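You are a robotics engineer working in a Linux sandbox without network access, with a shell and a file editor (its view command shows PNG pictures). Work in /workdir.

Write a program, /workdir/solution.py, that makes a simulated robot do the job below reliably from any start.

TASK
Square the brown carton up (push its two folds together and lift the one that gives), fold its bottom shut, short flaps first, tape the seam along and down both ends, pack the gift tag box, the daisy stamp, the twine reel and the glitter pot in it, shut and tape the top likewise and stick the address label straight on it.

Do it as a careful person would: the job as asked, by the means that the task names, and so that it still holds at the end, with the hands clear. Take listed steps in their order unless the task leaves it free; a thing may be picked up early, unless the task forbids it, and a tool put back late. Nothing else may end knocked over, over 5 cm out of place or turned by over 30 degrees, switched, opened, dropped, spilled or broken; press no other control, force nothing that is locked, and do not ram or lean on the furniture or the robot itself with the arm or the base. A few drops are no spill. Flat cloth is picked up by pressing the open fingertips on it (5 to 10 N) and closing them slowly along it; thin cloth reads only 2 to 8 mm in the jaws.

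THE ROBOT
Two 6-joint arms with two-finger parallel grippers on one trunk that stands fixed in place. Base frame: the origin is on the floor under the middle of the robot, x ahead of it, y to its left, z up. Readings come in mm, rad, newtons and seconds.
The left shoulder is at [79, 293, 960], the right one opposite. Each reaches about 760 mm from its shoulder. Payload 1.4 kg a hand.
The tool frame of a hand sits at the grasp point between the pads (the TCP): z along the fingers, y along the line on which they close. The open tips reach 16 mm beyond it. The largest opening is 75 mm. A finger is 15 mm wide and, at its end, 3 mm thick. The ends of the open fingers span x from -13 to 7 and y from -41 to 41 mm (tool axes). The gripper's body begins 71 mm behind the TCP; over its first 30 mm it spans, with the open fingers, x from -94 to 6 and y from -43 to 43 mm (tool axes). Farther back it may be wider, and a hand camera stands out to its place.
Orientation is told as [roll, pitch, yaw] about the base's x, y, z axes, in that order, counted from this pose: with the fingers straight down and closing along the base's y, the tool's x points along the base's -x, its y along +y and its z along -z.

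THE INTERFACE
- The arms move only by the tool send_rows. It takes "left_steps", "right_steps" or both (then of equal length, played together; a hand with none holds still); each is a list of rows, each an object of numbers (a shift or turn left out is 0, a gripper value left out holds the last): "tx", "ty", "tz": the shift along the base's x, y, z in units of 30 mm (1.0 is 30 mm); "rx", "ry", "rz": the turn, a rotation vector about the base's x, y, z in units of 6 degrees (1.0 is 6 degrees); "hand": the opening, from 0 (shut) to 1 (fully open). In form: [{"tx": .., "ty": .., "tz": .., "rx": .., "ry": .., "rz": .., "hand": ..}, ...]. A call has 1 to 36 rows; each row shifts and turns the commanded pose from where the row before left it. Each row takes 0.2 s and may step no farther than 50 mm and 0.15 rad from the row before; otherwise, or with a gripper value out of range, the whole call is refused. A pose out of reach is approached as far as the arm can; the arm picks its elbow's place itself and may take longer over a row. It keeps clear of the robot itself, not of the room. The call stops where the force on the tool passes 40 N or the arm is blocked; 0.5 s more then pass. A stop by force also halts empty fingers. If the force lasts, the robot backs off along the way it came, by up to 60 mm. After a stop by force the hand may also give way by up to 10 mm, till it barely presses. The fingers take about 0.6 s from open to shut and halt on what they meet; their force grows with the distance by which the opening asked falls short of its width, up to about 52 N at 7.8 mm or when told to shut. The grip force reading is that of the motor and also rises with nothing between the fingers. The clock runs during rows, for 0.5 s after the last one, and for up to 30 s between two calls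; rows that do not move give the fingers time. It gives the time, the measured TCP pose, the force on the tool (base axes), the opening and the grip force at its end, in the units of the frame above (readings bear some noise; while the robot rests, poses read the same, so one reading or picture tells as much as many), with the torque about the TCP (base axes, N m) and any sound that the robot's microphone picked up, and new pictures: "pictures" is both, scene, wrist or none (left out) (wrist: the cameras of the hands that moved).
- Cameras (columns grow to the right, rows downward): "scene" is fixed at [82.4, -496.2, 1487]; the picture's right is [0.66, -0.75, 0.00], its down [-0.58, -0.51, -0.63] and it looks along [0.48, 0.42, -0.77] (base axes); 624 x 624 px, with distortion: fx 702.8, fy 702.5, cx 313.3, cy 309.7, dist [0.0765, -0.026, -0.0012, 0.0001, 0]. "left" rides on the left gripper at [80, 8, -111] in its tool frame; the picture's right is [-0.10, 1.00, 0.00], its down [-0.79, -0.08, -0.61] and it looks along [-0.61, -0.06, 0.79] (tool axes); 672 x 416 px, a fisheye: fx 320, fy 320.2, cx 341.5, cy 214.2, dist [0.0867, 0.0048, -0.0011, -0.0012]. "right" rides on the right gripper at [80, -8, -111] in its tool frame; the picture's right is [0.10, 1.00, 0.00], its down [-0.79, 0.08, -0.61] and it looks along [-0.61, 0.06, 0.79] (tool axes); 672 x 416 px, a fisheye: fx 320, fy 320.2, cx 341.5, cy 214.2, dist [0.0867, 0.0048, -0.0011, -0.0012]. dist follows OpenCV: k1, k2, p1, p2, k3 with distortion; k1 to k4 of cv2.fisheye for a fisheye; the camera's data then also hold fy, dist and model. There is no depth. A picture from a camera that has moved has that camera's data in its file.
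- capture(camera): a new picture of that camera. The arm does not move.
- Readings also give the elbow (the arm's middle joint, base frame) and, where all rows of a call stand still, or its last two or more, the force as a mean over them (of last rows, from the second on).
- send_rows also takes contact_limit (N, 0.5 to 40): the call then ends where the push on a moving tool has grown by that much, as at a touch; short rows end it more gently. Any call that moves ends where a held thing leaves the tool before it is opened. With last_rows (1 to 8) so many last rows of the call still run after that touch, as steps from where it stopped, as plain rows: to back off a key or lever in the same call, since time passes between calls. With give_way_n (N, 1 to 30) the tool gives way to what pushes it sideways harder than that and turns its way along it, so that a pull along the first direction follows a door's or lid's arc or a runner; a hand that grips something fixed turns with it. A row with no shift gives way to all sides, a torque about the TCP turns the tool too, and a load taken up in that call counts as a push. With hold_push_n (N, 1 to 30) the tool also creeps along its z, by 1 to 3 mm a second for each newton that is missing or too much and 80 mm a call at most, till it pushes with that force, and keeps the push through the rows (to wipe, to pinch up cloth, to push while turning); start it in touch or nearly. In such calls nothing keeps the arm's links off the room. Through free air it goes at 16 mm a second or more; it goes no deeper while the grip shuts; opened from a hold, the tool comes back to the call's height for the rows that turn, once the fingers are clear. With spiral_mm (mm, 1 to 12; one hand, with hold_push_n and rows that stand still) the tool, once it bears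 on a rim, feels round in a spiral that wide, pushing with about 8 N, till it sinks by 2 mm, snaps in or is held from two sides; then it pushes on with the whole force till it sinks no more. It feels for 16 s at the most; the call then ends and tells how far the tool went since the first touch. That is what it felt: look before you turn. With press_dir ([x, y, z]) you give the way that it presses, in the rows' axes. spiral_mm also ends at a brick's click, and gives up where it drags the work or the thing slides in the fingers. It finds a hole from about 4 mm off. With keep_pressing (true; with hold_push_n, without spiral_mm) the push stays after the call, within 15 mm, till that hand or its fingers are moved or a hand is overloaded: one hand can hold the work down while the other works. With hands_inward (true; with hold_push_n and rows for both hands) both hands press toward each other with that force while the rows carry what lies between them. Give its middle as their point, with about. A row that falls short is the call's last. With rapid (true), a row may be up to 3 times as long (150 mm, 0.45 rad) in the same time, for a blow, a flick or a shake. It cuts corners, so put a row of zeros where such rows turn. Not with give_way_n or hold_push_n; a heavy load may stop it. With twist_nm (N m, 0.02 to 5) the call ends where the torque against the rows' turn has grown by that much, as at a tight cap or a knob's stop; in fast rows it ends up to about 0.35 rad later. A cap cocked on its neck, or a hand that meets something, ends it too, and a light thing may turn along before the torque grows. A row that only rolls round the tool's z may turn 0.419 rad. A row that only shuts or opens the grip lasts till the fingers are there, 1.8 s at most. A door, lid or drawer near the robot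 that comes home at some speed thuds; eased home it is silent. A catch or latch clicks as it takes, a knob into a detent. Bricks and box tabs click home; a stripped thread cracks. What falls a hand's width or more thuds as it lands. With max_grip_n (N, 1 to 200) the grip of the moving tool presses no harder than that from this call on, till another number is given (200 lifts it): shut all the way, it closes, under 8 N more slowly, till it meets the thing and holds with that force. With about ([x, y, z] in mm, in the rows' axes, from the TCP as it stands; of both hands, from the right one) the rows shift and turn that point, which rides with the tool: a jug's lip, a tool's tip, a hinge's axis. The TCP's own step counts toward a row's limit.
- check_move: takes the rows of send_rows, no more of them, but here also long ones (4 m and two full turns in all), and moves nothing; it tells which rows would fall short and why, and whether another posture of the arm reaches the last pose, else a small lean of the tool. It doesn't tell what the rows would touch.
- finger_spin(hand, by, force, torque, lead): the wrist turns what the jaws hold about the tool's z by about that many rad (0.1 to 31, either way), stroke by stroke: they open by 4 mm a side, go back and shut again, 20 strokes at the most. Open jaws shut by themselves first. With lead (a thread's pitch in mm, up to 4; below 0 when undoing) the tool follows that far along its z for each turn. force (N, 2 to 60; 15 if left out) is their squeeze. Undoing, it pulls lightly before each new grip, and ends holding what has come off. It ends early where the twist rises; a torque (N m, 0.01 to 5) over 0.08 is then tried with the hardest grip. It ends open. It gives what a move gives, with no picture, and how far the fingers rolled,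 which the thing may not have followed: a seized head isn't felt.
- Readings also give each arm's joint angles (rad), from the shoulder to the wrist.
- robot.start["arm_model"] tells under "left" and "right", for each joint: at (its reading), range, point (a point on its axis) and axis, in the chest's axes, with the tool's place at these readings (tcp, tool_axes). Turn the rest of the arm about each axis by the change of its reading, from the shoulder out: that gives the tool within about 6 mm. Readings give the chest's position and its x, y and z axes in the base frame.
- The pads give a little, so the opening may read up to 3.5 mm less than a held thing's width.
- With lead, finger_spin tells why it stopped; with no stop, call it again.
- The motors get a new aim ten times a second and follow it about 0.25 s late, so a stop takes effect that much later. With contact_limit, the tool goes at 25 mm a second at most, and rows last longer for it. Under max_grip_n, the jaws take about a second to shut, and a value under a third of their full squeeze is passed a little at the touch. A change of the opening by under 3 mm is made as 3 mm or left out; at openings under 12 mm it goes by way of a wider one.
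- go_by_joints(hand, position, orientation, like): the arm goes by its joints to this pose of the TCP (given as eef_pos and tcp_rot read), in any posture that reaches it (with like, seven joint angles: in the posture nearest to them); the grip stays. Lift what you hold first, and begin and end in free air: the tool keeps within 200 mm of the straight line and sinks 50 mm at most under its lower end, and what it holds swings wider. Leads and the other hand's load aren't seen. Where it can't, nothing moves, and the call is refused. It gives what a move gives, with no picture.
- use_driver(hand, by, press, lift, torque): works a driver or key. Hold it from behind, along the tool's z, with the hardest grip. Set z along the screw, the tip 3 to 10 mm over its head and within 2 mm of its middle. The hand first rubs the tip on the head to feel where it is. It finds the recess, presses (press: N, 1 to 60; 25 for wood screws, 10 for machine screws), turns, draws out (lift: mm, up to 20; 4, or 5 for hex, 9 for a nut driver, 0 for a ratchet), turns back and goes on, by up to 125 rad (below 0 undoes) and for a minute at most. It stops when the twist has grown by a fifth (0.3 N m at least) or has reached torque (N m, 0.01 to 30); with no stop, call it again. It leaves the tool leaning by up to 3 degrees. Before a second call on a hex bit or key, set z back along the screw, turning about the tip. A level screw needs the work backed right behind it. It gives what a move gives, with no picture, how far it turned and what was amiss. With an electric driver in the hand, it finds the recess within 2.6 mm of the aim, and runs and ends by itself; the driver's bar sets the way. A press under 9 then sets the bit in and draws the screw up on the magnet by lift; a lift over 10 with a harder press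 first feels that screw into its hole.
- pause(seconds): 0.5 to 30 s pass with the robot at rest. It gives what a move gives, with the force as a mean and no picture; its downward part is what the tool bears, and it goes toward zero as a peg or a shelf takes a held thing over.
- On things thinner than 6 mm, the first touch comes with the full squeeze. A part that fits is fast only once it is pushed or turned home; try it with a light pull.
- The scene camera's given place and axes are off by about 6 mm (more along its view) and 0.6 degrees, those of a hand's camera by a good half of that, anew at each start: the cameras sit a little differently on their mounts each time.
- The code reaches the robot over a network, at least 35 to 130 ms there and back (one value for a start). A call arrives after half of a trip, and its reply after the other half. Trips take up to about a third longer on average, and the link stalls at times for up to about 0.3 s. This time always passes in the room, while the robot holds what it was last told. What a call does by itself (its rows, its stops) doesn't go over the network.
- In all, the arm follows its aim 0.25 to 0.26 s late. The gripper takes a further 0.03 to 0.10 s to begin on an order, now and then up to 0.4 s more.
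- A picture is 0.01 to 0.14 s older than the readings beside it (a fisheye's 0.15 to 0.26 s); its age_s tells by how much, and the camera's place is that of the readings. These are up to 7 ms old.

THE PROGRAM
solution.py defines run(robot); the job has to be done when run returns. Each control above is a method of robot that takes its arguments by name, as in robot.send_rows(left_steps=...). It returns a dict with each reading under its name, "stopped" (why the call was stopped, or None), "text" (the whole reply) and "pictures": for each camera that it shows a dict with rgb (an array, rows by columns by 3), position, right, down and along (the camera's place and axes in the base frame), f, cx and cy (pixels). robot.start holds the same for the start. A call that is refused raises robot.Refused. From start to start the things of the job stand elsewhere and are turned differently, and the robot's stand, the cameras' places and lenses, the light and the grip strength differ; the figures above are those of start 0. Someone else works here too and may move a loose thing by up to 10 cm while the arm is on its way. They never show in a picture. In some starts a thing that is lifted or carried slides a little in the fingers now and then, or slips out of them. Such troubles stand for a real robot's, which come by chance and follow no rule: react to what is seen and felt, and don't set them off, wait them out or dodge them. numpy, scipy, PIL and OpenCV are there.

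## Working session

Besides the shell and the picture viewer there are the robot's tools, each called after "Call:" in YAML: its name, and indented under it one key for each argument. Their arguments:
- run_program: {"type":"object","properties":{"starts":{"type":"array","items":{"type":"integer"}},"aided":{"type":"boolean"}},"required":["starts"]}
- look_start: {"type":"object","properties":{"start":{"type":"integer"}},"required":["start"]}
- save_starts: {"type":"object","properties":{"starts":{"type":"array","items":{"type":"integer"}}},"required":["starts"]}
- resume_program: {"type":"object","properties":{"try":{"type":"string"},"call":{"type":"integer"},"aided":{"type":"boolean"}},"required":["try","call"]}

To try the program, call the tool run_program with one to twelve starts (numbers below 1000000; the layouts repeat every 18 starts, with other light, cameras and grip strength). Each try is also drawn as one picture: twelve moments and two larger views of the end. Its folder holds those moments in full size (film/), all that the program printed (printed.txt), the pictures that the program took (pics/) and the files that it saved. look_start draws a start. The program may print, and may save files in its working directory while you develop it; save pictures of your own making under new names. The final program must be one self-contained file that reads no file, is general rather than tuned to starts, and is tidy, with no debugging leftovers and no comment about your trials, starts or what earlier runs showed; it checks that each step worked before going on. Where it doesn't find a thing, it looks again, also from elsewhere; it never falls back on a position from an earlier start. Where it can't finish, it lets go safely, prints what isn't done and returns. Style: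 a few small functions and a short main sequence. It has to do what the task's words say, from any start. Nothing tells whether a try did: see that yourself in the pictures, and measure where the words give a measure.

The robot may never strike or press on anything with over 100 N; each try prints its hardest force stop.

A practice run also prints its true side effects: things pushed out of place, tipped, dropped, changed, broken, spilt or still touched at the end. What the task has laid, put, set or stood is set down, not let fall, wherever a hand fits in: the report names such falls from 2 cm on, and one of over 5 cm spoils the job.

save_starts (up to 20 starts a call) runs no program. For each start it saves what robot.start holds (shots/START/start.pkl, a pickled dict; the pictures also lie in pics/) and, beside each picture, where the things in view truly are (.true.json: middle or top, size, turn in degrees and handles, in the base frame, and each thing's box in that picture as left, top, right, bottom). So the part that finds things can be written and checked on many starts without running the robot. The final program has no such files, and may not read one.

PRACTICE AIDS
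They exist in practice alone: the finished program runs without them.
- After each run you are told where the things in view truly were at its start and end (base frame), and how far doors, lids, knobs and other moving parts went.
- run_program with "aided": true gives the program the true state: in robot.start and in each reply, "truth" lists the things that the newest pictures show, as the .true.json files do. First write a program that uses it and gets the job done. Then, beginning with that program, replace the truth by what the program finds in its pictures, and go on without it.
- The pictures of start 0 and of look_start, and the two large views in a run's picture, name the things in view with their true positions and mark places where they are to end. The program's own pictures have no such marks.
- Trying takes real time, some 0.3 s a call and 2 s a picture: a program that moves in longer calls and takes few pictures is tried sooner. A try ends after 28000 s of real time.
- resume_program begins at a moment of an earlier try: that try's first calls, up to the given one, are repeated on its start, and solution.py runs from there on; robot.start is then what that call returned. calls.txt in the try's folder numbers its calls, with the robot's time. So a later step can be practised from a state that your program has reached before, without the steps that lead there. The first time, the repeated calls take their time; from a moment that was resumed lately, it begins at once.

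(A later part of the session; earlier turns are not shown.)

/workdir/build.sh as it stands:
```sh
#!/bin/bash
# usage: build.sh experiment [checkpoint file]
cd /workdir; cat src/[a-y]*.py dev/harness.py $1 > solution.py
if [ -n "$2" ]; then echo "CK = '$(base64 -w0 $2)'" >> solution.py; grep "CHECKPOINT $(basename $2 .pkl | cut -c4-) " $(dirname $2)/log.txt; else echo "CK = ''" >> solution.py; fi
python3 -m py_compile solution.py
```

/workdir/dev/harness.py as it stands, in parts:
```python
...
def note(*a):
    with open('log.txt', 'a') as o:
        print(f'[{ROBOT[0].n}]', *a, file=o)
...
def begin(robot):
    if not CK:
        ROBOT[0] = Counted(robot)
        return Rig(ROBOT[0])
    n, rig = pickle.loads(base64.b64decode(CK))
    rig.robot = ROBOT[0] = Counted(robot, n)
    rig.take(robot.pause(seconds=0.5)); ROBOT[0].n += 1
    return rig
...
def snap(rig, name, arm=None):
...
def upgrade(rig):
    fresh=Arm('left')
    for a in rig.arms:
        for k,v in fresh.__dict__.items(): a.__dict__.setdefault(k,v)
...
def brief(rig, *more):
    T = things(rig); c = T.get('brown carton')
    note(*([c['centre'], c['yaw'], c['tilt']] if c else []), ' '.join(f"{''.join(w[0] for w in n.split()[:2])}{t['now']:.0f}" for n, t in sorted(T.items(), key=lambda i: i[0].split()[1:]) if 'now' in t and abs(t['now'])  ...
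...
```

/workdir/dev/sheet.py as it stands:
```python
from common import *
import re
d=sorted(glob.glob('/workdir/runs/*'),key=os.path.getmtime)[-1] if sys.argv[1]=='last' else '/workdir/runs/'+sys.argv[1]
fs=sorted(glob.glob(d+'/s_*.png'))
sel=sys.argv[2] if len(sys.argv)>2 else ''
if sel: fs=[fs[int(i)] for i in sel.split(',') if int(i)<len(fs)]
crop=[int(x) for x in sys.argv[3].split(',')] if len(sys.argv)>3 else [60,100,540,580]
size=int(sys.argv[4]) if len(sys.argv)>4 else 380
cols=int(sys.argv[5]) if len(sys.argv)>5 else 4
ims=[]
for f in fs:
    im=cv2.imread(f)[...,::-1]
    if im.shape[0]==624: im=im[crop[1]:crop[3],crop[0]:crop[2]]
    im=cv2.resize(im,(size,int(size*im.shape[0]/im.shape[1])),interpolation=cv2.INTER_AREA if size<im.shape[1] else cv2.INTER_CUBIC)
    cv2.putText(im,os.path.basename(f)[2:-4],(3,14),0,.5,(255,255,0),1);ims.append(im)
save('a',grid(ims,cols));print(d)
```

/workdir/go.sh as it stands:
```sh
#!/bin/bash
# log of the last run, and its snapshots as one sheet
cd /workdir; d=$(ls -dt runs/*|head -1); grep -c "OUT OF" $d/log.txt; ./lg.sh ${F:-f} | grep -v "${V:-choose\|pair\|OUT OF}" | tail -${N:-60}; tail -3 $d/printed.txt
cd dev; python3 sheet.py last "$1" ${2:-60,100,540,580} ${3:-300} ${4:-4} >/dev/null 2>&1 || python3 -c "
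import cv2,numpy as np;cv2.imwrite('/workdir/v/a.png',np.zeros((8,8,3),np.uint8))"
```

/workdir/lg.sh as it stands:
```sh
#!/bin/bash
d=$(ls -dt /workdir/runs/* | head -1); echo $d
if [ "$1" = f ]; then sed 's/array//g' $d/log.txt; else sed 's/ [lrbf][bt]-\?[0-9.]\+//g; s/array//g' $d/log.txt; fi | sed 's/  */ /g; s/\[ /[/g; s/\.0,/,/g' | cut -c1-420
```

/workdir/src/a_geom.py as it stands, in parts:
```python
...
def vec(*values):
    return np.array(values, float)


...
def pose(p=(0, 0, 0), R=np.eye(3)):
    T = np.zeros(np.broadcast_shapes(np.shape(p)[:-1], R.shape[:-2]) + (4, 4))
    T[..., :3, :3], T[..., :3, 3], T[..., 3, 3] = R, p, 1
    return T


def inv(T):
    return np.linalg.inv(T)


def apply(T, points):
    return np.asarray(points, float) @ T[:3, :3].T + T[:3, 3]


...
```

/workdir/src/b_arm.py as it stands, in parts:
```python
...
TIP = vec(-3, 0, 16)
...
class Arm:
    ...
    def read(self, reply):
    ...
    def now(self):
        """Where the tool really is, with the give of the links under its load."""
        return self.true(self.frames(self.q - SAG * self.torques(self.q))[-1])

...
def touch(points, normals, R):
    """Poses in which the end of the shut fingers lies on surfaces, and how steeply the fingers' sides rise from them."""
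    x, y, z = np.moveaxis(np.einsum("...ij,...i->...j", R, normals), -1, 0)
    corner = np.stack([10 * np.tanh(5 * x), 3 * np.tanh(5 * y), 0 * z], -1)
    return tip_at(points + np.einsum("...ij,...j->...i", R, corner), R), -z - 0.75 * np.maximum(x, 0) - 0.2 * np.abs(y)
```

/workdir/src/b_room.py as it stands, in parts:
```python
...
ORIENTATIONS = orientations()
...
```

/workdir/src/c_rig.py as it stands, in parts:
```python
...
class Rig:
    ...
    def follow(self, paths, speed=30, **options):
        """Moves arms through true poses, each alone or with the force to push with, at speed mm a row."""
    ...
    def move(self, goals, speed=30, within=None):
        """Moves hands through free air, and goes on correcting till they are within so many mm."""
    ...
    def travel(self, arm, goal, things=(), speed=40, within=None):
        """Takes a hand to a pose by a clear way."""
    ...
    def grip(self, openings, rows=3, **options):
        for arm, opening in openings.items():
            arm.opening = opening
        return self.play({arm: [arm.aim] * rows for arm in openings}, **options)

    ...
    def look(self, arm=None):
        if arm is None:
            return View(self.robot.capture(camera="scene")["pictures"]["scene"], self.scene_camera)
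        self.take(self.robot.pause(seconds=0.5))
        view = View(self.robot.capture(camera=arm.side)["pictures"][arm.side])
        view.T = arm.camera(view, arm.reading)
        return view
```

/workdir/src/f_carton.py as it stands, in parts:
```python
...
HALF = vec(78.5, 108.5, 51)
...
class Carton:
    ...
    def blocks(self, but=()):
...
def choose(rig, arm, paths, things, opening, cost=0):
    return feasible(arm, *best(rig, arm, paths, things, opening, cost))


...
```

Call:
resume_program:
  try: "runs/069_start16"
  call: 349
  aided: true

```text
start 16: the program ran to its end; ended at 624 s after 33 calls; force stops 0; side effects: none; picture: runs/070_start16/film.png
truly, at the start (base frame, mm): brown carton middle [425.0, -140.0, 742.0], turned -90.0 degrees; gift tag box middle [422.0, 160.0, 758.0], turned -90.0 degrees; brown carton inside top [380.0, -140.0, 818.0], turned -90.0 degrees; daisy stamp middle [338.0, 83.0, 756.0], turned -90.0 degrees; twine reel middle [338.0, 167.0, 761.0], turned -90.0 degrees; glitter pot middle [422.0, 75.0, 761.0], turned -90.0 degrees; address label middle [579.0, 105.0, 815.0], turned -90.0 degrees; brown carton left bottom flap middle [340.0, -110.0, 748.0], turned to 0.0 degrees (shut 90.0, open 0.0); brown carton front bottom flap middle [336.0, -140.0, 742.0], turned to 0.0 degrees (shut 90.0, open 0.0); picking tray middle [380.0, 125.0, 746.0], turned -90.0 degrees; brown carton left wall middle [425.0, -110.0, 748.0], turned to 2.0 degrees (shut 90.0, open 0.0); brown carton back bottom flap middle [336.0, -290.0, 751.0], turned to 0.0 degrees (shut 90.0, open 0.0); brown carton left top flap middle [510.0, -110.0, 748.0], turned to 0.0 degrees (shut 90.0, open 0.0); brown carton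 back wall middle [425.0, -290.0, 751.0], turned to 178.0 degrees (shut 90.0, open 0.0); brown carton front top flap middle [514.0, -140.0, 742.0], turned to 0.0 degrees (shut 90.0, open 0.0); brown carton right bottom flap middle [340.0, -320.0, 744.0], turned to -0.0 degrees (shut 90.0, open 0.0)
truly, at the end (base frame, mm): brown carton middle [493.0, -112.0, 866.0], turned -67.0 degrees; gift tag box middle [422.0, 161.0, 758.0], turned -90.0 degrees; brown carton inside top [563.0, -82.0, 911.0], turned -67.0 degrees; daisy stamp middle [338.0, 84.0, 756.0], turned -90.0 degrees; twine reel middle [338.0, 168.0, 761.0], turned -90.0 degrees; glitter pot middle [422.0, 76.0, 761.0], turned -90.0 degrees; address label middle [579.0, 105.0, 815.0], turned -90.0 degrees; brown carton right bottom flap middle [593.0, -148.0, 913.0], turned to 89.9 degrees (shut 90.0, open 0.0); brown carton front bottom flap middle [528.0, -97.0, 917.0], turned to 90.1 degrees (shut 90.0, open 0.0); brown carton right wall middle [606.0, -184.0, 866.0], turned to 87.4 degrees (shut 90.0, open 0.0); brown carton back bottom flap middle [601.0, -73.0, 917.0], turned to 90.2 degrees (shut 90.0, open 0.0); brown carton right top flap middle [606.0, -183.0, 782.0], turned to 0.9 degrees (shut 90.0, open 0.0); brown carton front top flap middle [492.0, -112.0, 778.0], turned to -0.1 degrees (shut 90.0, open 0.0); brown carton left bottom flap middle [536.0, -23.0, 913.0], turned to 89.9 degrees (shut 90.0, open 0.0); brown carton back wall middle [636.0, -58.0, 866.0], turned to 92.6 degrees (shut 90.0, open 0.0); brown carton left wall middle [523.0, 13.0, 866.0], turned to 87.4 degrees (shut 90.0, open 0.0)
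truly, parts that move: brown carton left bottom flap turns from 90 (shut) to 0 (open) degrees: 0 at the start, 0 to 90.1 on the way, 89.9 at the end; brown carton front bottom flap turns from 90 (shut) to 0 (open) degrees: 0 at the start, 0 to 90.3 on the way, 90.1 at the end; brown carton left wall turns from 90 (shut) to 0 (open) degrees: 2 at the start, 2 to 87.5 on the way, 87.4 at the end; brown carton back bottom flap turns from 90 (shut) to 0 (open) degrees: 0 at the start, 0 to 90.3 on the way, 90.2 at the end; brown carton left top flap turns from 90 (shut) to 0 (open) degrees: 0 at the start, -0.6 to 0 on the way, -0.5 at the end; brown carton back wall turns from 90 (shut) to 0 (open) degrees: 178 at the start, 92.5 to 178 on the way, 92.6 at the end; brown carton front top flap turns from 90 (shut) to 0 (open) degrees: 0 at the start, -13.2 to 0.7 on the way, -0.1 at the end; brown carton right bottom flap turns from 90 (shut) to 0 (open) degrees: -0 at the start, -0 to 90.1 on the way, 89.9 at the end
```

```bash
cd /workdir; V=zzz N=45 ./go.sh "" 100,40,560,500 330 3
```

```text
0
/workdir/runs/070_start16
[350] CHECKPOINT tip t 0
[350] choose left 4 of 154 mark 2.3 cost 0.0 along [90.7 -8.4 -41.3] cam [-14.5 85.8 -49.2]
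[350] choose right 6 of 154 mark 2.8 cost 0.0 along [30. 94. -16.3] cam [-94.8 31.3 5.9]
[359] tip ([421, -192, 866.0], -36, 90) rb90 lb90 fb90 bb90 lt-0 rt1 lw88 rw88 bw92 | L [371.5 -58.1 861.2] [-9.6 11. -0.1] R [553.9 -199.3 872.6] [11.6 -6.4 -1.9]
[361] tip ([421, -190, 866.0], -36, 90) rb90 lb90 fb90 bb90 lt-0 rt1 lw88 rw88 bw92 | L [371.7 -57.2 870.6] [-6.4 4.6 -2.9] R [553.3 -199.1 883.1] [11.8 -6.8 -2.9]
[363] tip ([416, -132, 866.0], -62, 90) rb90 lb90 fb90 bb90 lt-0 rt1 ft1 lw88 rw88 | L [382.4 -17.3 884.3] [-9.2 9.9 -2.2] R [487.5 -220.4 898.5] [3.8 -9. -0.8]
[365] tip ([442, -103, 865.0], -76, 90) rb90 lb90 fb90 bb90 lt-0 ft-12 rt1 lw87 rw87 | L [410.4 8.3 833.8] [-7.5 14.7 5.5] R [481.6 -208.9 898.5] [2.6 -13.3 21.1]
[367] tip ([431, -115, 866.0], -76, 90) rb90 lb90 fb90 lt-0 rt1 ft-1 lw87 rw87 | L [388.8 31.1 816.5] [2.1 0.1 0.2] R [464.3 -237.7 875. ] [-1.3 0. 4.9]
[368] locate [422. -117. 817.5] h -166.0 shear -2.5 moved 10.9 5.7 tilt 90
[368] CHECKPOINT stand t 590.0
[368] choose left 3 of 792 mark 0.0 cost 6.7 along [75.1 -60.2 -27.2] cam [51.8 79.2 -32.4]
[368] choose right 72 of 792 mark 7.5 cost 5.0 along [63.4 33.7 -69.6] cam [35.7 -92.6 -12.3]
[377] pinched ([431, -115, 866.0], -76, 90) fb90 lb90 rb90 bb90 ft-1 rt1 lt-0 rw87 lw87 | L [288.5 300.2 1016.5] [2.4 -0.9 0.6] R [353.4 -131.9 913.2] [-0.3 1. -1.5]
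[381] locate [413.4 -144. 866. ] h 23.0 shear 0.0 moved 117.1 12.9 tilt 90
[382] stood ([493, -112, 866.0], -67, 90) rb90 fb90 bb90 lb90 rt1 ft-0 rw87 bw93 lw87 | L [288.1 300.2 1015.9] [2.3 -0.3 0.8] R [482.8 -226.3 929.4] [-0.7 -0.6 -2.8]
[382] CHECKPOINT pack t 623.2
```

View /workdir/v/a.png

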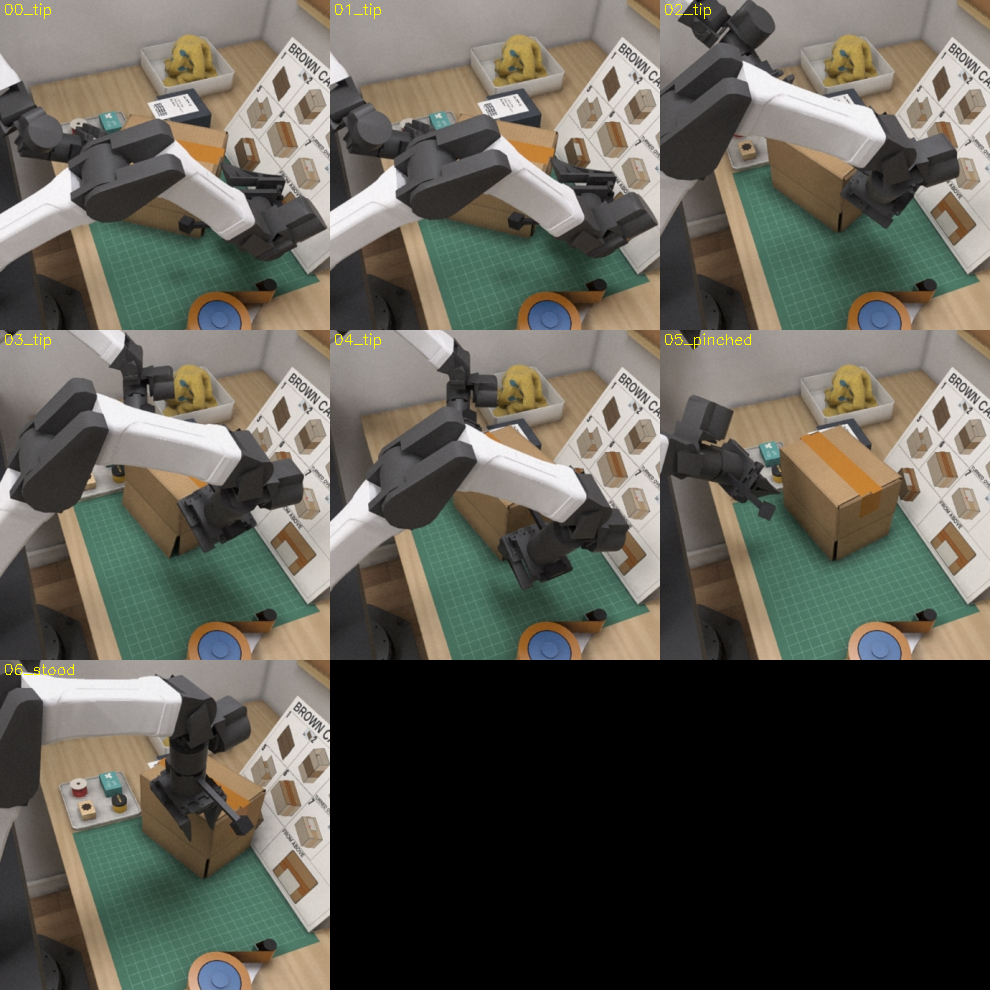

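```bash
cd /workdir; sed -n 1,14p runs/070_start16/trace.txt | cut -c1-330; cat > dev/e8.py <<'E'
STOP=''
def job(rig):
    L,R=rig.arms; c=rig.carton
    way=None
    plans={}
    for arm in rig.arms:
        out=-arm.sign*Y
        axes=ORIENTATIONS
        pts=vec(0,0,-15)+(HALF[1]+vec(30,6,0))[:,None]*out
        paths,slopes=touch(pts,out,axes[:,None])
        keep=slopes[:,0]>0.2
        plans[arm]=choose(rig,arm,(c.T@paths)[keep],c.blocks(),0,-10*slopes[keep,0])
    rig.grip({a:0 for a in plans})
    for arm,plan in plans.items(): rig.travel(arm,plan[0],c.blocks(),within=2)
    rig.move({arm:plan[1] for arm,plan in plans.items()},speed=12,within=2)
    rig.look()
    for f,dz in ((9,0),(9,10),(9,20),(9,30),(9,0),(15,0),(15,15),(15,30),(15,30),(15,0),(0,0)):
        rig.follow({a:[(pose(dz*Z)@p[2],a.sign*f*c.T[:3,1])] for a,p in plans.items()},speed=10)
        brief(rig,f,dz,'L',apply(inv(c.T)@L.now(),TIP),L.force,'R',apply(inv(c.T)@R.now(),TIP),R.force)
        if dz==30: snap(rig,'up')
def run(robot):
    rig=begin(robot); upgrade(rig)
    try: job(rig)
    except SystemExit: pass
    except Trouble as e: note('TROUBLE',e); snap(rig,'trouble')
E
./build.sh dev/e8.py runs/069_start16/ck_tip.pkl
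```

```text
351 t=564.0 send_rows [('left_steps', 3), ('right_steps', 3)] stopped=None L [289.3, 336.4, 1034.1] F[1.9, -1.3, -1.4] w52.9 R [188.5, -479.1, 1025.8] F[2.3, -1.4, 0.6] w52.9 
352 t=568.3 send_rows [('left_steps', 18)] stopped=None L [341.0, -41.8, 870.2] F[0.5, 0.5, 2.3] w52.9 
353 t=572.6 send_rows [('right_steps', 18)] stopped=None R [588.6, -235.7, 871.0] F[-4.7, 0.8, 1.9] w52.9 
354 t=573.9 send_rows [('left_steps', 3), ('right_steps', 3)] stopped=None L [361.0, -55.2, 869.8] F[-0.8, 4.2, 1.6] w52.9 R [567.6, -220.7, 864.3] F[6.6, -4.0, -3.4] w52.9 
355 t=574.8 send_rows [('left_steps', 1), ('right_steps', 1)] stopped=None L [360.8, -56.5, 869.2] F[-1.0, 0.6, -0.3] w52.9 R [567.2, -221.1, 865.2] F[1.8, -0.8, -2.9] w52.9 
356 t=575.7 send_rows [('left_steps', 1), ('right_steps', 1)] stopped=None L [359.9, -55.8, 868.4] F[-0.8, 1.5, -0.9] w52.9 R [570.6, -221.8, 869.3] F[7.2, -3.4, -3.7] w52.9 
357 t=576.5 send_rows [('left_steps', 1), ('right_steps', 1)] stopped=None L [361.0, -56.5, 869.9] F[1.2, -2.1, -1.2] w52.9 R [568.7, -220.4, 867.0] F[5.2, -3.9, -2.2] w52.9 
358 t=578.0 send_rows [('left_steps', 4), ('right_steps', 4)] stopped=None L [365.4, -63.1, 871.0] F[-9.6, 11.0, -0.1] w52.9 R [562.9, -213.0, 873.9] F[11.6, -6.4, -1.9] w52.9 
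359 t=578.0 capture [('camera', 'scene')] stopped=None  
360 t=579.3 send_rows [('left_steps', 2), ('right_steps', 2)] stopped=None L [365.8, -62.3, 879.9] F[-6.4, 4.6, -2.9] w52.9 R [562.1, -212.8, 884.6] F[11.8, -6.8, -2.9] w52.9 
361 t=579.3 capture [('camera', 'scene')] stopped=None  
362 t=583.9 send_rows [('left_steps', 18), ('right_steps', 18)] stopped=None L [387.8, -11.9, 902.7] F[-9.2, 9.9, -2.2] w52.9 R [492.8, -222.1, 912.4] F[3.8, -9.0, -0.8] w52.9 
363 t=583.9 capture [('camera', 'scene')] stopped=None  
364 t=587.7 send_rows [('left_steps', 14), ('right_steps', 14)] stopped=None L [424.4, 18.2, 846.6] F[-7.5, 14.7, 5.5] w52.5 R [492.2, -209.5, 916.4] F[2.6, -13.3, 21.1] w53.6 
[349] CHECKPOINT tip t 561.4
```

Call:
resume_program:
  try: "runs/069_start16"
  call: 349
  aided: true

```text
start 16: the program ran to its end; ended at 590 s after 22 calls; force stops 0; side effects: carton right is still touched; picture: runs/071_start16/film.png
truly, at the start (base frame, mm): brown carton middle [425.0, -140.0, 742.0], turned -90.0 degrees; gift tag box middle [422.0, 160.0, 758.0], turned -90.0 degrees; brown carton inside top [380.0, -140.0, 818.0], turned -90.0 degrees; daisy stamp middle [338.0, 83.0, 756.0], turned -90.0 degrees; twine reel middle [338.0, 167.0, 761.0], turned -90.0 degrees; glitter pot middle [422.0, 75.0, 761.0], turned -90.0 degrees; address label middle [579.0, 105.0, 815.0], turned -90.0 degrees; brown carton left bottom flap middle [340.0, -110.0, 748.0], turned to 0.0 degrees (shut 90.0, open 0.0); brown carton front bottom flap middle [336.0, -140.0, 742.0], turned to 0.0 degrees (shut 90.0, open 0.0); picking tray middle [380.0, 125.0, 746.0], turned -90.0 degrees; brown carton left wall middle [425.0, -110.0, 748.0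], turned to 2.0 degrees (shut 90.0, open 0.0); brown carton back bottom flap middle [336.0, -290.0, 751.0], turned to 0.0 degrees (shut 90.0, open 0.0); brown carton left top flap middle [510.0, -110.0, 748.0], turned to 0.0 degrees (shut 90.0, open 0.0); brown carton back wall middle [425.0, -290.0, 751.0], turned to 178.0 degrees (shut 90.0, open 0.0); brown carton front top flap middle [514.0, -140.0, 742.0], turned to 0.0 degrees (shut 90.0, open 0.0); brown carton right bottom flap middle [340.0, -320.0, 744.0], turned to -0.0 degrees (shut 90.0, open 0.0)
truly, at the end (base frame, mm): brown carton middle [428.0, -197.0, 866.0], turned -30.0 degrees; gift tag box middle [422.0, 161.0, 758.0], turned -90.0 degrees; brown carton inside top [466.0, -130.0, 911.0], turned -30.0 degrees; glitter pot middle [422.0, 76.0, 761.0], turned -90.0 degrees; address label middle [579.0, 105.0, 815.0], turned -90.0 degrees; brown carton right wall middle [561.0, -186.0, 866.0], turned to 87.4 degrees (shut 90.0, open 0.0); brown carton left wall middle [377.0, -78.0, 866.0], turned to 87.4 degrees (shut 90.0, open 0.0); brown carton right bottom flap middle [529.0, -166.0, 913.0], turned to 89.9 degrees (shut 90.0, open 0.0); brown carton left top flap middle [377.0, -78.0, 782.0], turned to -0.5 degrees (shut 90.0, open 0.0); brown carton left bottom flap middle [409.0, -98.0, 913.0], turned to 89.9 degrees (shut 90.0, open 0.0); brown carton right top flap middle [561.0, -186.0, 782.0], turned to 0.7 degrees (shut 90.0, open 0.0); brown carton front bottom flap middle [447.0, -164.0, 917.0], turned to 90.1 degrees (shut 90.0, open 0.0); brown carton back bottom flap middle [492.0, -100.0, 917.0], turned to 90.2 degrees (shut 90.0, open 0.0); brown carton back wall middle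 [511.0, -67.0, 866.0], turned to 92.6 degrees (shut 90.0, open 0.0); brown carton front top flap middle [428.0, -196.0, 778.0], turned to 0.7 degrees (shut 90.0, open 0.0); brown carton back top flap middle [511.0, -68.0, 778.0], turned to 0.2 degrees (shut 90.0, open 0.0)
truly, parts that move: brown carton left bottom flap turns from 90 (shut) to 0 (open) degrees: 0 at the start, 0 to 90 on the way, 89.9 at the end; brown carton front bottom flap turns from 90 (shut) to 0 (open) degrees: 0 at the start, 0 to 90.2 on the way, 90.1 at the end; brown carton left wall turns from 90 (shut) to 0 (open) degrees: 2 at the start, 2 to 87.5 on the way, 87.4 at the end; brown carton back bottom flap turns from 90 (shut) to 0 (open) degrees: 0 at the start, 0 to 90.3 on the way, 90.2 at the end; brown carton left top flap turns from 90 (shut) to 0 (open) degrees: 0 at the start, -0.5 to 0 on the way, -0.5 at the end; brown carton back wall turns from 90 (shut) to 0 (open) degrees: 178 at the start, 92.5 to 178 on the way, 92.6 at the end; brown carton front top flap turns from 90 (shut) to 0 (open) degrees: 0 at the start, 0 to 0.7 on the way, 0.7 at the end; brown carton right bottom flap turns from 90 (shut) to 0 (open) degrees: -0 at the start, -0 to 90 on the way, 89.9 at the end
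```

```bash
cd /workdir; V=zzz N=45 ./go.sh "" 100,40,560,500 330 3
```

```text
0
/workdir/runs/071_start16
[350] choose left 272 of 1161 mark 6.3 cost -7.4 along [92.4 -17.3 -34.2] cam [-31.8 -84.4 -43.2]
[350] choose right 19 of 1161 mark 3.5 cost -2.3 along [30.8 80.9 -50. ] cam [-92.7 37.3 3.2]
[358] [425, -193, 867.0] -34.0 90 rb90 lb90 fb90 bb90 lw88 9 0 L [6.3 112.4 -13.7] [-10.1 10.9 3.2] R [5.5 -117.5 -11.5] [2.6 -4.2 0. ]
[359] [425, -193, 867.0] -33.0 90 rb90 lb90 fb90 bb90 lw88 9 10 L [6.6 113.1 -8.5] [-6.3 6.4 -4. ] R [4.9 -116.6 -5.1] [6.3 -4.3 -2.7]
[360] [426, -193, 867.0] -33.0 90 rb90 lb90 fb90 bb90 lw88 9 20 L [6.3 112.5 1.4] [-6.8 6.2 -3.1] R [5.4 -117.4 6.3] [12.1 -5.9 -2.7]
[361] [426, -193, 867.0] -33.0 90 rb90 lb90 fb90 bb90 lw88 9 30 L [6.3 112.4 12.5] [-6.8 5.8 -2.6] R [5.5 -117.6 16.6] [9.4 -5.5 -1.5]
[362] up ([426, -193, 867.0], -33, 90) rb90 lb90 fb90 bb90 lt-0 rt1 ft1 bt0 lw88 rw88 bw93 | L [374.1 -57.5 878.5] [-6.8 5.8 -2.6] R [554.8 -199.7 882.6] [9.4 -5.5 -1.5]
[363] [427, -194, 867.0] -33.0 90 rb90 lb90 fb90 bb90 lw88 9 0 L [5.7 112.3 -15.7] [-7.2 4.4 2.5] R [5. -117.5 -8. ] [6.8 -5.5 1.6]
[364] [427, -194, 867.0] -33.0 90 rb90 lb90 fb90 bb90 lw88 15 0 L [5.7 111.9 -15.9] [-12.3 8.9 2.3] R [5.8 -118.6 -7.3] [12.4 -10.3 0.1]
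[365] [422, -191, 874.0] -33.0 91 rb90 lb90 fb90 bb90 lw88 15 15 L [4.5 116.3 -13.9] [-9.9 5.3 -2.1] R [4. -113.6 0.4] [11.7 -7.8 -2.1]
[366] [423, -187, 900.0] -32.0 101 rb90 lb90 fb90 bb90 lw88 15 30 L [3.1 117. -1. ] [-10.2 9.2 -7.8] R [5.9 -111.9 18.7] [10.3 -5.9 -1.6]
[367] up ([423, -186, 902.0], -32, 102) rb90 lb90 fb90 bb90 lt-0 rt1 ft1 bt0 lw88 rw87 bw93 | L [368.6 -57.2 865. ] [-10.2 9.2 -7.8] R [550.6 -195.9 884.7] [10.3 -5.9 -1.6]
[368] [423, -186, 902.0] -32.0 102 rb90 lb90 fb90 bb90 lw88 15 30 L [2.9 117.2 -1.5] [-11.1 8. -5.2] R [5.6 -111.5 17.7] [11.3 -7.2 -0.4]
[369] up ([423, -186, 902.0], -32, 102) rb90 lb90 fb90 bb90 lt-0 rt1 ft1 bt0 lw88 rw87 bw93 | L [368.3 -57.2 864.5] [-11.1 8. -5.2] R [550.2 -195.9 883.7] [11.3 -7.2 -0.4]
[370] [427, -196, 870.0] -30.0 90 rb90 lb90 fb90 bb90 lw88 15 0 L [-0.1 112.4 -16.9] [-11.8 6.4 5. ] R [9.3 -117.1 -4.2] [14.6 -8.8 0.6]
[371] [428, -197, 866.0] -30.0 90 rb90 lb90 fb90 bb90 lw87 0 0 L [5.9 114.3 -16.8] [-0.8 -1.8 1.4] R [8.1 -118.5 -10.3] [1.6 -0.9 0.8]
```

```bash
cd /workdir; python3 - <<'E'
s=open('dev/e8.py').read()
s=s.replace("vec(0,0,-15)","vec(0,0,-8)")
s=s.replace("((9,0),(9,10),(9,20),(9,30),(9,0),(15,0),(15,15),(15,30),(15,30),(15,0),(0,0))","((6,0),(6,8),(6,0),(11,0),(11,8),(11,0),(13,0),(13,8),(13,0),(20,0),(20,10),(20,20),(16,20),(13,20),(11,20),(9,20),(7,20),(5,20),(3,20),(1,20),(0,0))")
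open('dev/e8.py','w').write(s)
E
./build.sh dev/e8.py runs/069_start16/ck_tip.pkl
```

```text
[349] CHECKPOINT tip t 561.4
```

Call:
resume_program:
  try: "runs/069_start16"
  call: 349
  aided: true

```text
start 16: the program ran to its end; ended at 597 s after 28 calls; force stops 0; side effects: carton right is still touched; carton left is still touched; picture: runs/072_start16/film.png
truly, at the start (base frame, mm): brown carton middle [425.0, -140.0, 742.0], turned -90.0 degrees; gift tag box middle [422.0, 160.0, 758.0], turned -90.0 degrees; brown carton inside top [380.0, -140.0, 818.0], turned -90.0 degrees; daisy stamp middle [338.0, 83.0, 756.0], turned -90.0 degrees; twine reel middle [338.0, 167.0, 761.0], turned -90.0 degrees; glitter pot middle [422.0, 75.0, 761.0], turned -90.0 degrees; address label middle [579.0, 105.0, 815.0], turned -90.0 degrees; brown carton left bottom flap middle [340.0, -110.0, 748.0], turned to 0.0 degrees (shut 90.0, open 0.0); brown carton front bottom flap middle [336.0, -140.0, 742.0], turned to 0.0 degrees (shut 90.0, open 0.0); picking tray middle [380.0, 125.0, 746.0], turned -90.0 degrees; brown carton left wall middle [425.0, -110.0, 748.0], turned to 2.0 degrees (shut 90.0, open 0.0); brown carton back bottom flap middle [336.0, -290.0, 751.0], turned to 0.0 degrees (shut 90.0, open 0.0); brown carton left top flap middle [510.0, -110.0, 748.0], turned to 0.0 degrees (shut 90.0, open 0.0); brown carton back wall middle [425.0, -290.0, 751.0], turned to 178.0 degrees (shut 90.0, open 0.0); brown carton front top flap middle [514.0, -140.0, 742.0], turned to 0.0 degrees (shut 90.0, open 0.0); brown carton right bottom flap middle [340.0, -320.0, 744.0], turned to -0.0 degrees (shut 90.0, open 0.0)
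truly, at the end (base frame, mm): brown carton middle [426.0, -192.0, 866.0], turned -35.0 degrees; gift tag box middle [422.0, 161.0, 758.0], turned -90.0 degrees; brown carton inside top [471.0, -130.0, 911.0], turned -35.0 degrees; glitter pot middle [422.0, 76.0, 761.0], turned -90.0 degrees; address label middle [579.0, 105.0, 815.0], turned -90.0 degrees; brown carton left wall middle [386.0, -70.0, 866.0], turned to 87.4 degrees (shut 90.0, open 0.0); brown carton right wall middle [561.0, -193.0, 866.0], turned to 87.4 degrees (shut 90.0, open 0.0); brown carton right bottom flap middle [530.0, -170.0, 913.0], turned to 89.8 degrees (shut 90.0, open 0.0); brown carton left bottom flap middle [416.0, -93.0, 913.0], turned to 89.8 degrees (shut 90.0, open 0.0); brown carton left top flap middle [386.0, -70.0, 782.0], turned to -0.5 degrees (shut 90.0, open 0.0); brown carton right top flap middle [560.0, -193.0, 782.0], turned to 0.7 degrees (shut 90.0, open 0.0); brown carton front bottom flap middle [448.0, -161.0, 917.0], turned to 90.1 degrees (shut 90.0, open 0.0); brown carton back bottom flap middle [498.0, -102.0, 917.0], turned to 90.1 degrees (shut 90.0, open 0.0); brown carton back wall middle [520.0, -71.0, 866.0], turned to 92.6 degrees (shut 90.0, open 0.0); brown carton front top flap middle [426.0, -192.0, 778.0], turned to 0.5 degrees (shut 90.0, open 0.0); brown carton back top flap middle [520.0, -71.0, 778.0], turned to 0.3 degrees (shut 90.0, open 0.0)
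truly, parts that move: brown carton left bottom flap turns from 90 (shut) to 0 (open) degrees: 0 at the start, 0 to 90 on the way, 89.8 at the end; brown carton front bottom flap turns from 90 (shut) to 0 (open) degrees: 0 at the start, 0 to 90.2 on the way, 90.1 at the end; brown carton left wall turns from 90 (shut) to 0 (open) degrees: 2 at the start, 2 to 87.5 on the way, 87.4 at the end; brown carton back bottom flap turns from 90 (shut) to 0 (open) degrees: 0 at the start, 0 to 90.3 on the way, 90.1 at the end; brown carton left top flap turns from 90 (shut) to 0 (open) degrees: 0 at the start, -0.5 to 0 on the way, -0.5 at the end; brown carton back wall turns from 90 (shut) to 0 (open) degrees: 178 at the start, 92.5 to 178 on the way, 92.6 at the end; brown carton front top flap turns from 90 (shut) to 0 (open) degrees: 0 at the start, 0 to 0.6 on the way, 0.5 at the end; brown carton right bottom flap turns from 90 (shut) to 0 (open) degrees: -0 at the start, -0 to 90 on the way, 89.8 at the end
```

```bash
cd /workdir; V=zzz N=45 ./go.sh "" 100,40,560,500 330 3 | sed 's/rb90 lb90 fb90 bb90//'
```

```text
0
/workdir/runs/072_start16
[350] choose left 293 of 1161 mark 5.6 cost -8.5 along [84.3 -41.6 -34.2] cam [-49.6 -84.7 -19.1]
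[350] choose right 21 of 1161 mark 3.5 cost -2.3 along [30.8 80.9 -50. ] cam [-92.7 37.3 3.2]
[357] [423, -192, 866.0] -34.0 90  lw88 6 0 L [5. 111.8 -11.6] [-7.7 6.4 1.6] R [3.9 -115.5 -5.6] [12.7 -6.5 -1.8]
[358] [424, -192, 866.0] -34.0 90  lw88 6 8 L [5.8 112.4 -7.6] [-5. 4.5 -3.7] R [3.9 -115.5 0.1] [2.9 -4.4 -1.3]
[359] [425, -193, 866.0] -34.0 90  lw88 6 0 L [5.5 111.2 -11.4] [-6.4 5.6 2.5] R [4.2 -116.5 -3. ] [5.8 -4.6 1.6]
[360] [425, -192, 867.0] -34.0 90  lw88 11 0 L [4.8 111.7 -13.4] [-9.3 8.6 3.2] R [3.7 -115.7 -4.1] [10.1 -8.6 0. ]
[361] [424, -191, 868.0] -34.0 90  lw88 11 8 L [5.1 113. -10.6] [-6.9 6.4 -4.2] R [3.1 -115. 1.7] [10.9 -5.6 -2.4]
[362] [425, -192, 867.0] -34.0 90  lw88 11 0 L [4.7 111.4 -12.3] [-10. 8.8 3.7] R [4.1 -116.6 -2.6] [5.2 -5. 2.1]
[363] [425, -193, 866.0] -34.0 90  lw88 13 0 L [4.1 111.7 -13.1] [-10.7 9.8 3.4] R [3.8 -116.2 -3.9] [6.5 -6.8 1.3]
[364] [425, -191, 869.0] -33.0 90  lw88 13 8 L [4.6 113.3 -11.6] [-10.2 10. -5.2] R [3.3 -115.1 -0.8] [9.1 -6.4 -1.6]
[365] [426, -192, 868.0] -33.0 90  lw88 13 0 L [3.9 112.4 -14.4] [-10.5 8.3 4.3] R [4.1 -116.3 -4.9] [12.4 -7.2 0.2]
[366] [426, -191, 869.0] -33.0 90  lw88 20 0 L [1.7 113.4 -16.8] [-16.1 12.6 -0.8] R [4.2 -115.7 -3.4] [14.9 -11. 1. ]
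[367] [423, -189, 872.0] -33.0 90  lw88 20 10 L [2.6 116.6 -17.6] [-14.1 10.6 -4.3] R [4.2 -113. 2.4] [11.9 -9. -1.3]
[368] [417, -185, 878.0] -33.0 90  lw88 20 20 L [3.1 120.2 -17.1] [-14.7 9.4 -10.2] R [5.3 -106.9 16.6] [13.3 -10. -0.3]
[369] [418, -183, 866.0] -33.0 90  lw87 16 20 L [0.8 122.9 -22.9] [0.4 -0.2 -0.2] R [8.9 -106.7 17.9] [2.2 -1. -0.5]
[370] [421, -185, 876.0] -34.0 90  lw87 13 20 L [7.7 117.7 -11.8] [-7.5 6.4 -7.7] R [3.9 -108.7 14.9] [11.2 -6.7 2.1]
[371] [422, -185, 875.0] -34.0 91  lw87 11 20 L [8.5 116.8 -9.9] [-6.9 3. -8. ] R [2.1 -110.8 12. ] [7.3 -6.6 0.4]
[372] [422, -188, 872.0] -35.0 90  lw87 9 20 L [10. 115.3 -5.6] [-6.6 5.7 -3. ] R [1.7 -112.2 10.9] [9.1 -5.7 0.8]
[373] [424, -190, 868.0] -35.0 90  lw87 7 20 L [9.3 112. 2.4] [-7.7 5. 0.7] R [1.3 -115.5 12.1] [-1. -2.8 0.7]
[374] [425, -191, 866.0] -35.0 90  lw87 5 20 L [8.9 110.5 6.3] [-4.9 2.9 -1. ] R [0.2 -117. 11.5] [-1.3 -0.6 0.1]
[375] [425, -191, 866.0] -35.0 90  lw87 3 20 L [8.9 109.8 8.9] [-2.1 1.3 -2.5] R [-0.1 -118. 11.1] [2. -2.1 0.1]
[376] [426, -192, 866.0] -35.0 90  lw87 1 20 L [9.7 108.5 13.1] [-2.3 0.2 -4.2] R [-0. -119. 9.9] [3. -1. -0.4]
[377] [426, -192, 866.0] -35.0 90  lw87 0 0 L [10.3 109.1 -6.2] [-0.6 -2. -0.7] R [-0.5 -119.5 -4.6] [0.4 -0.6 0.8]
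```

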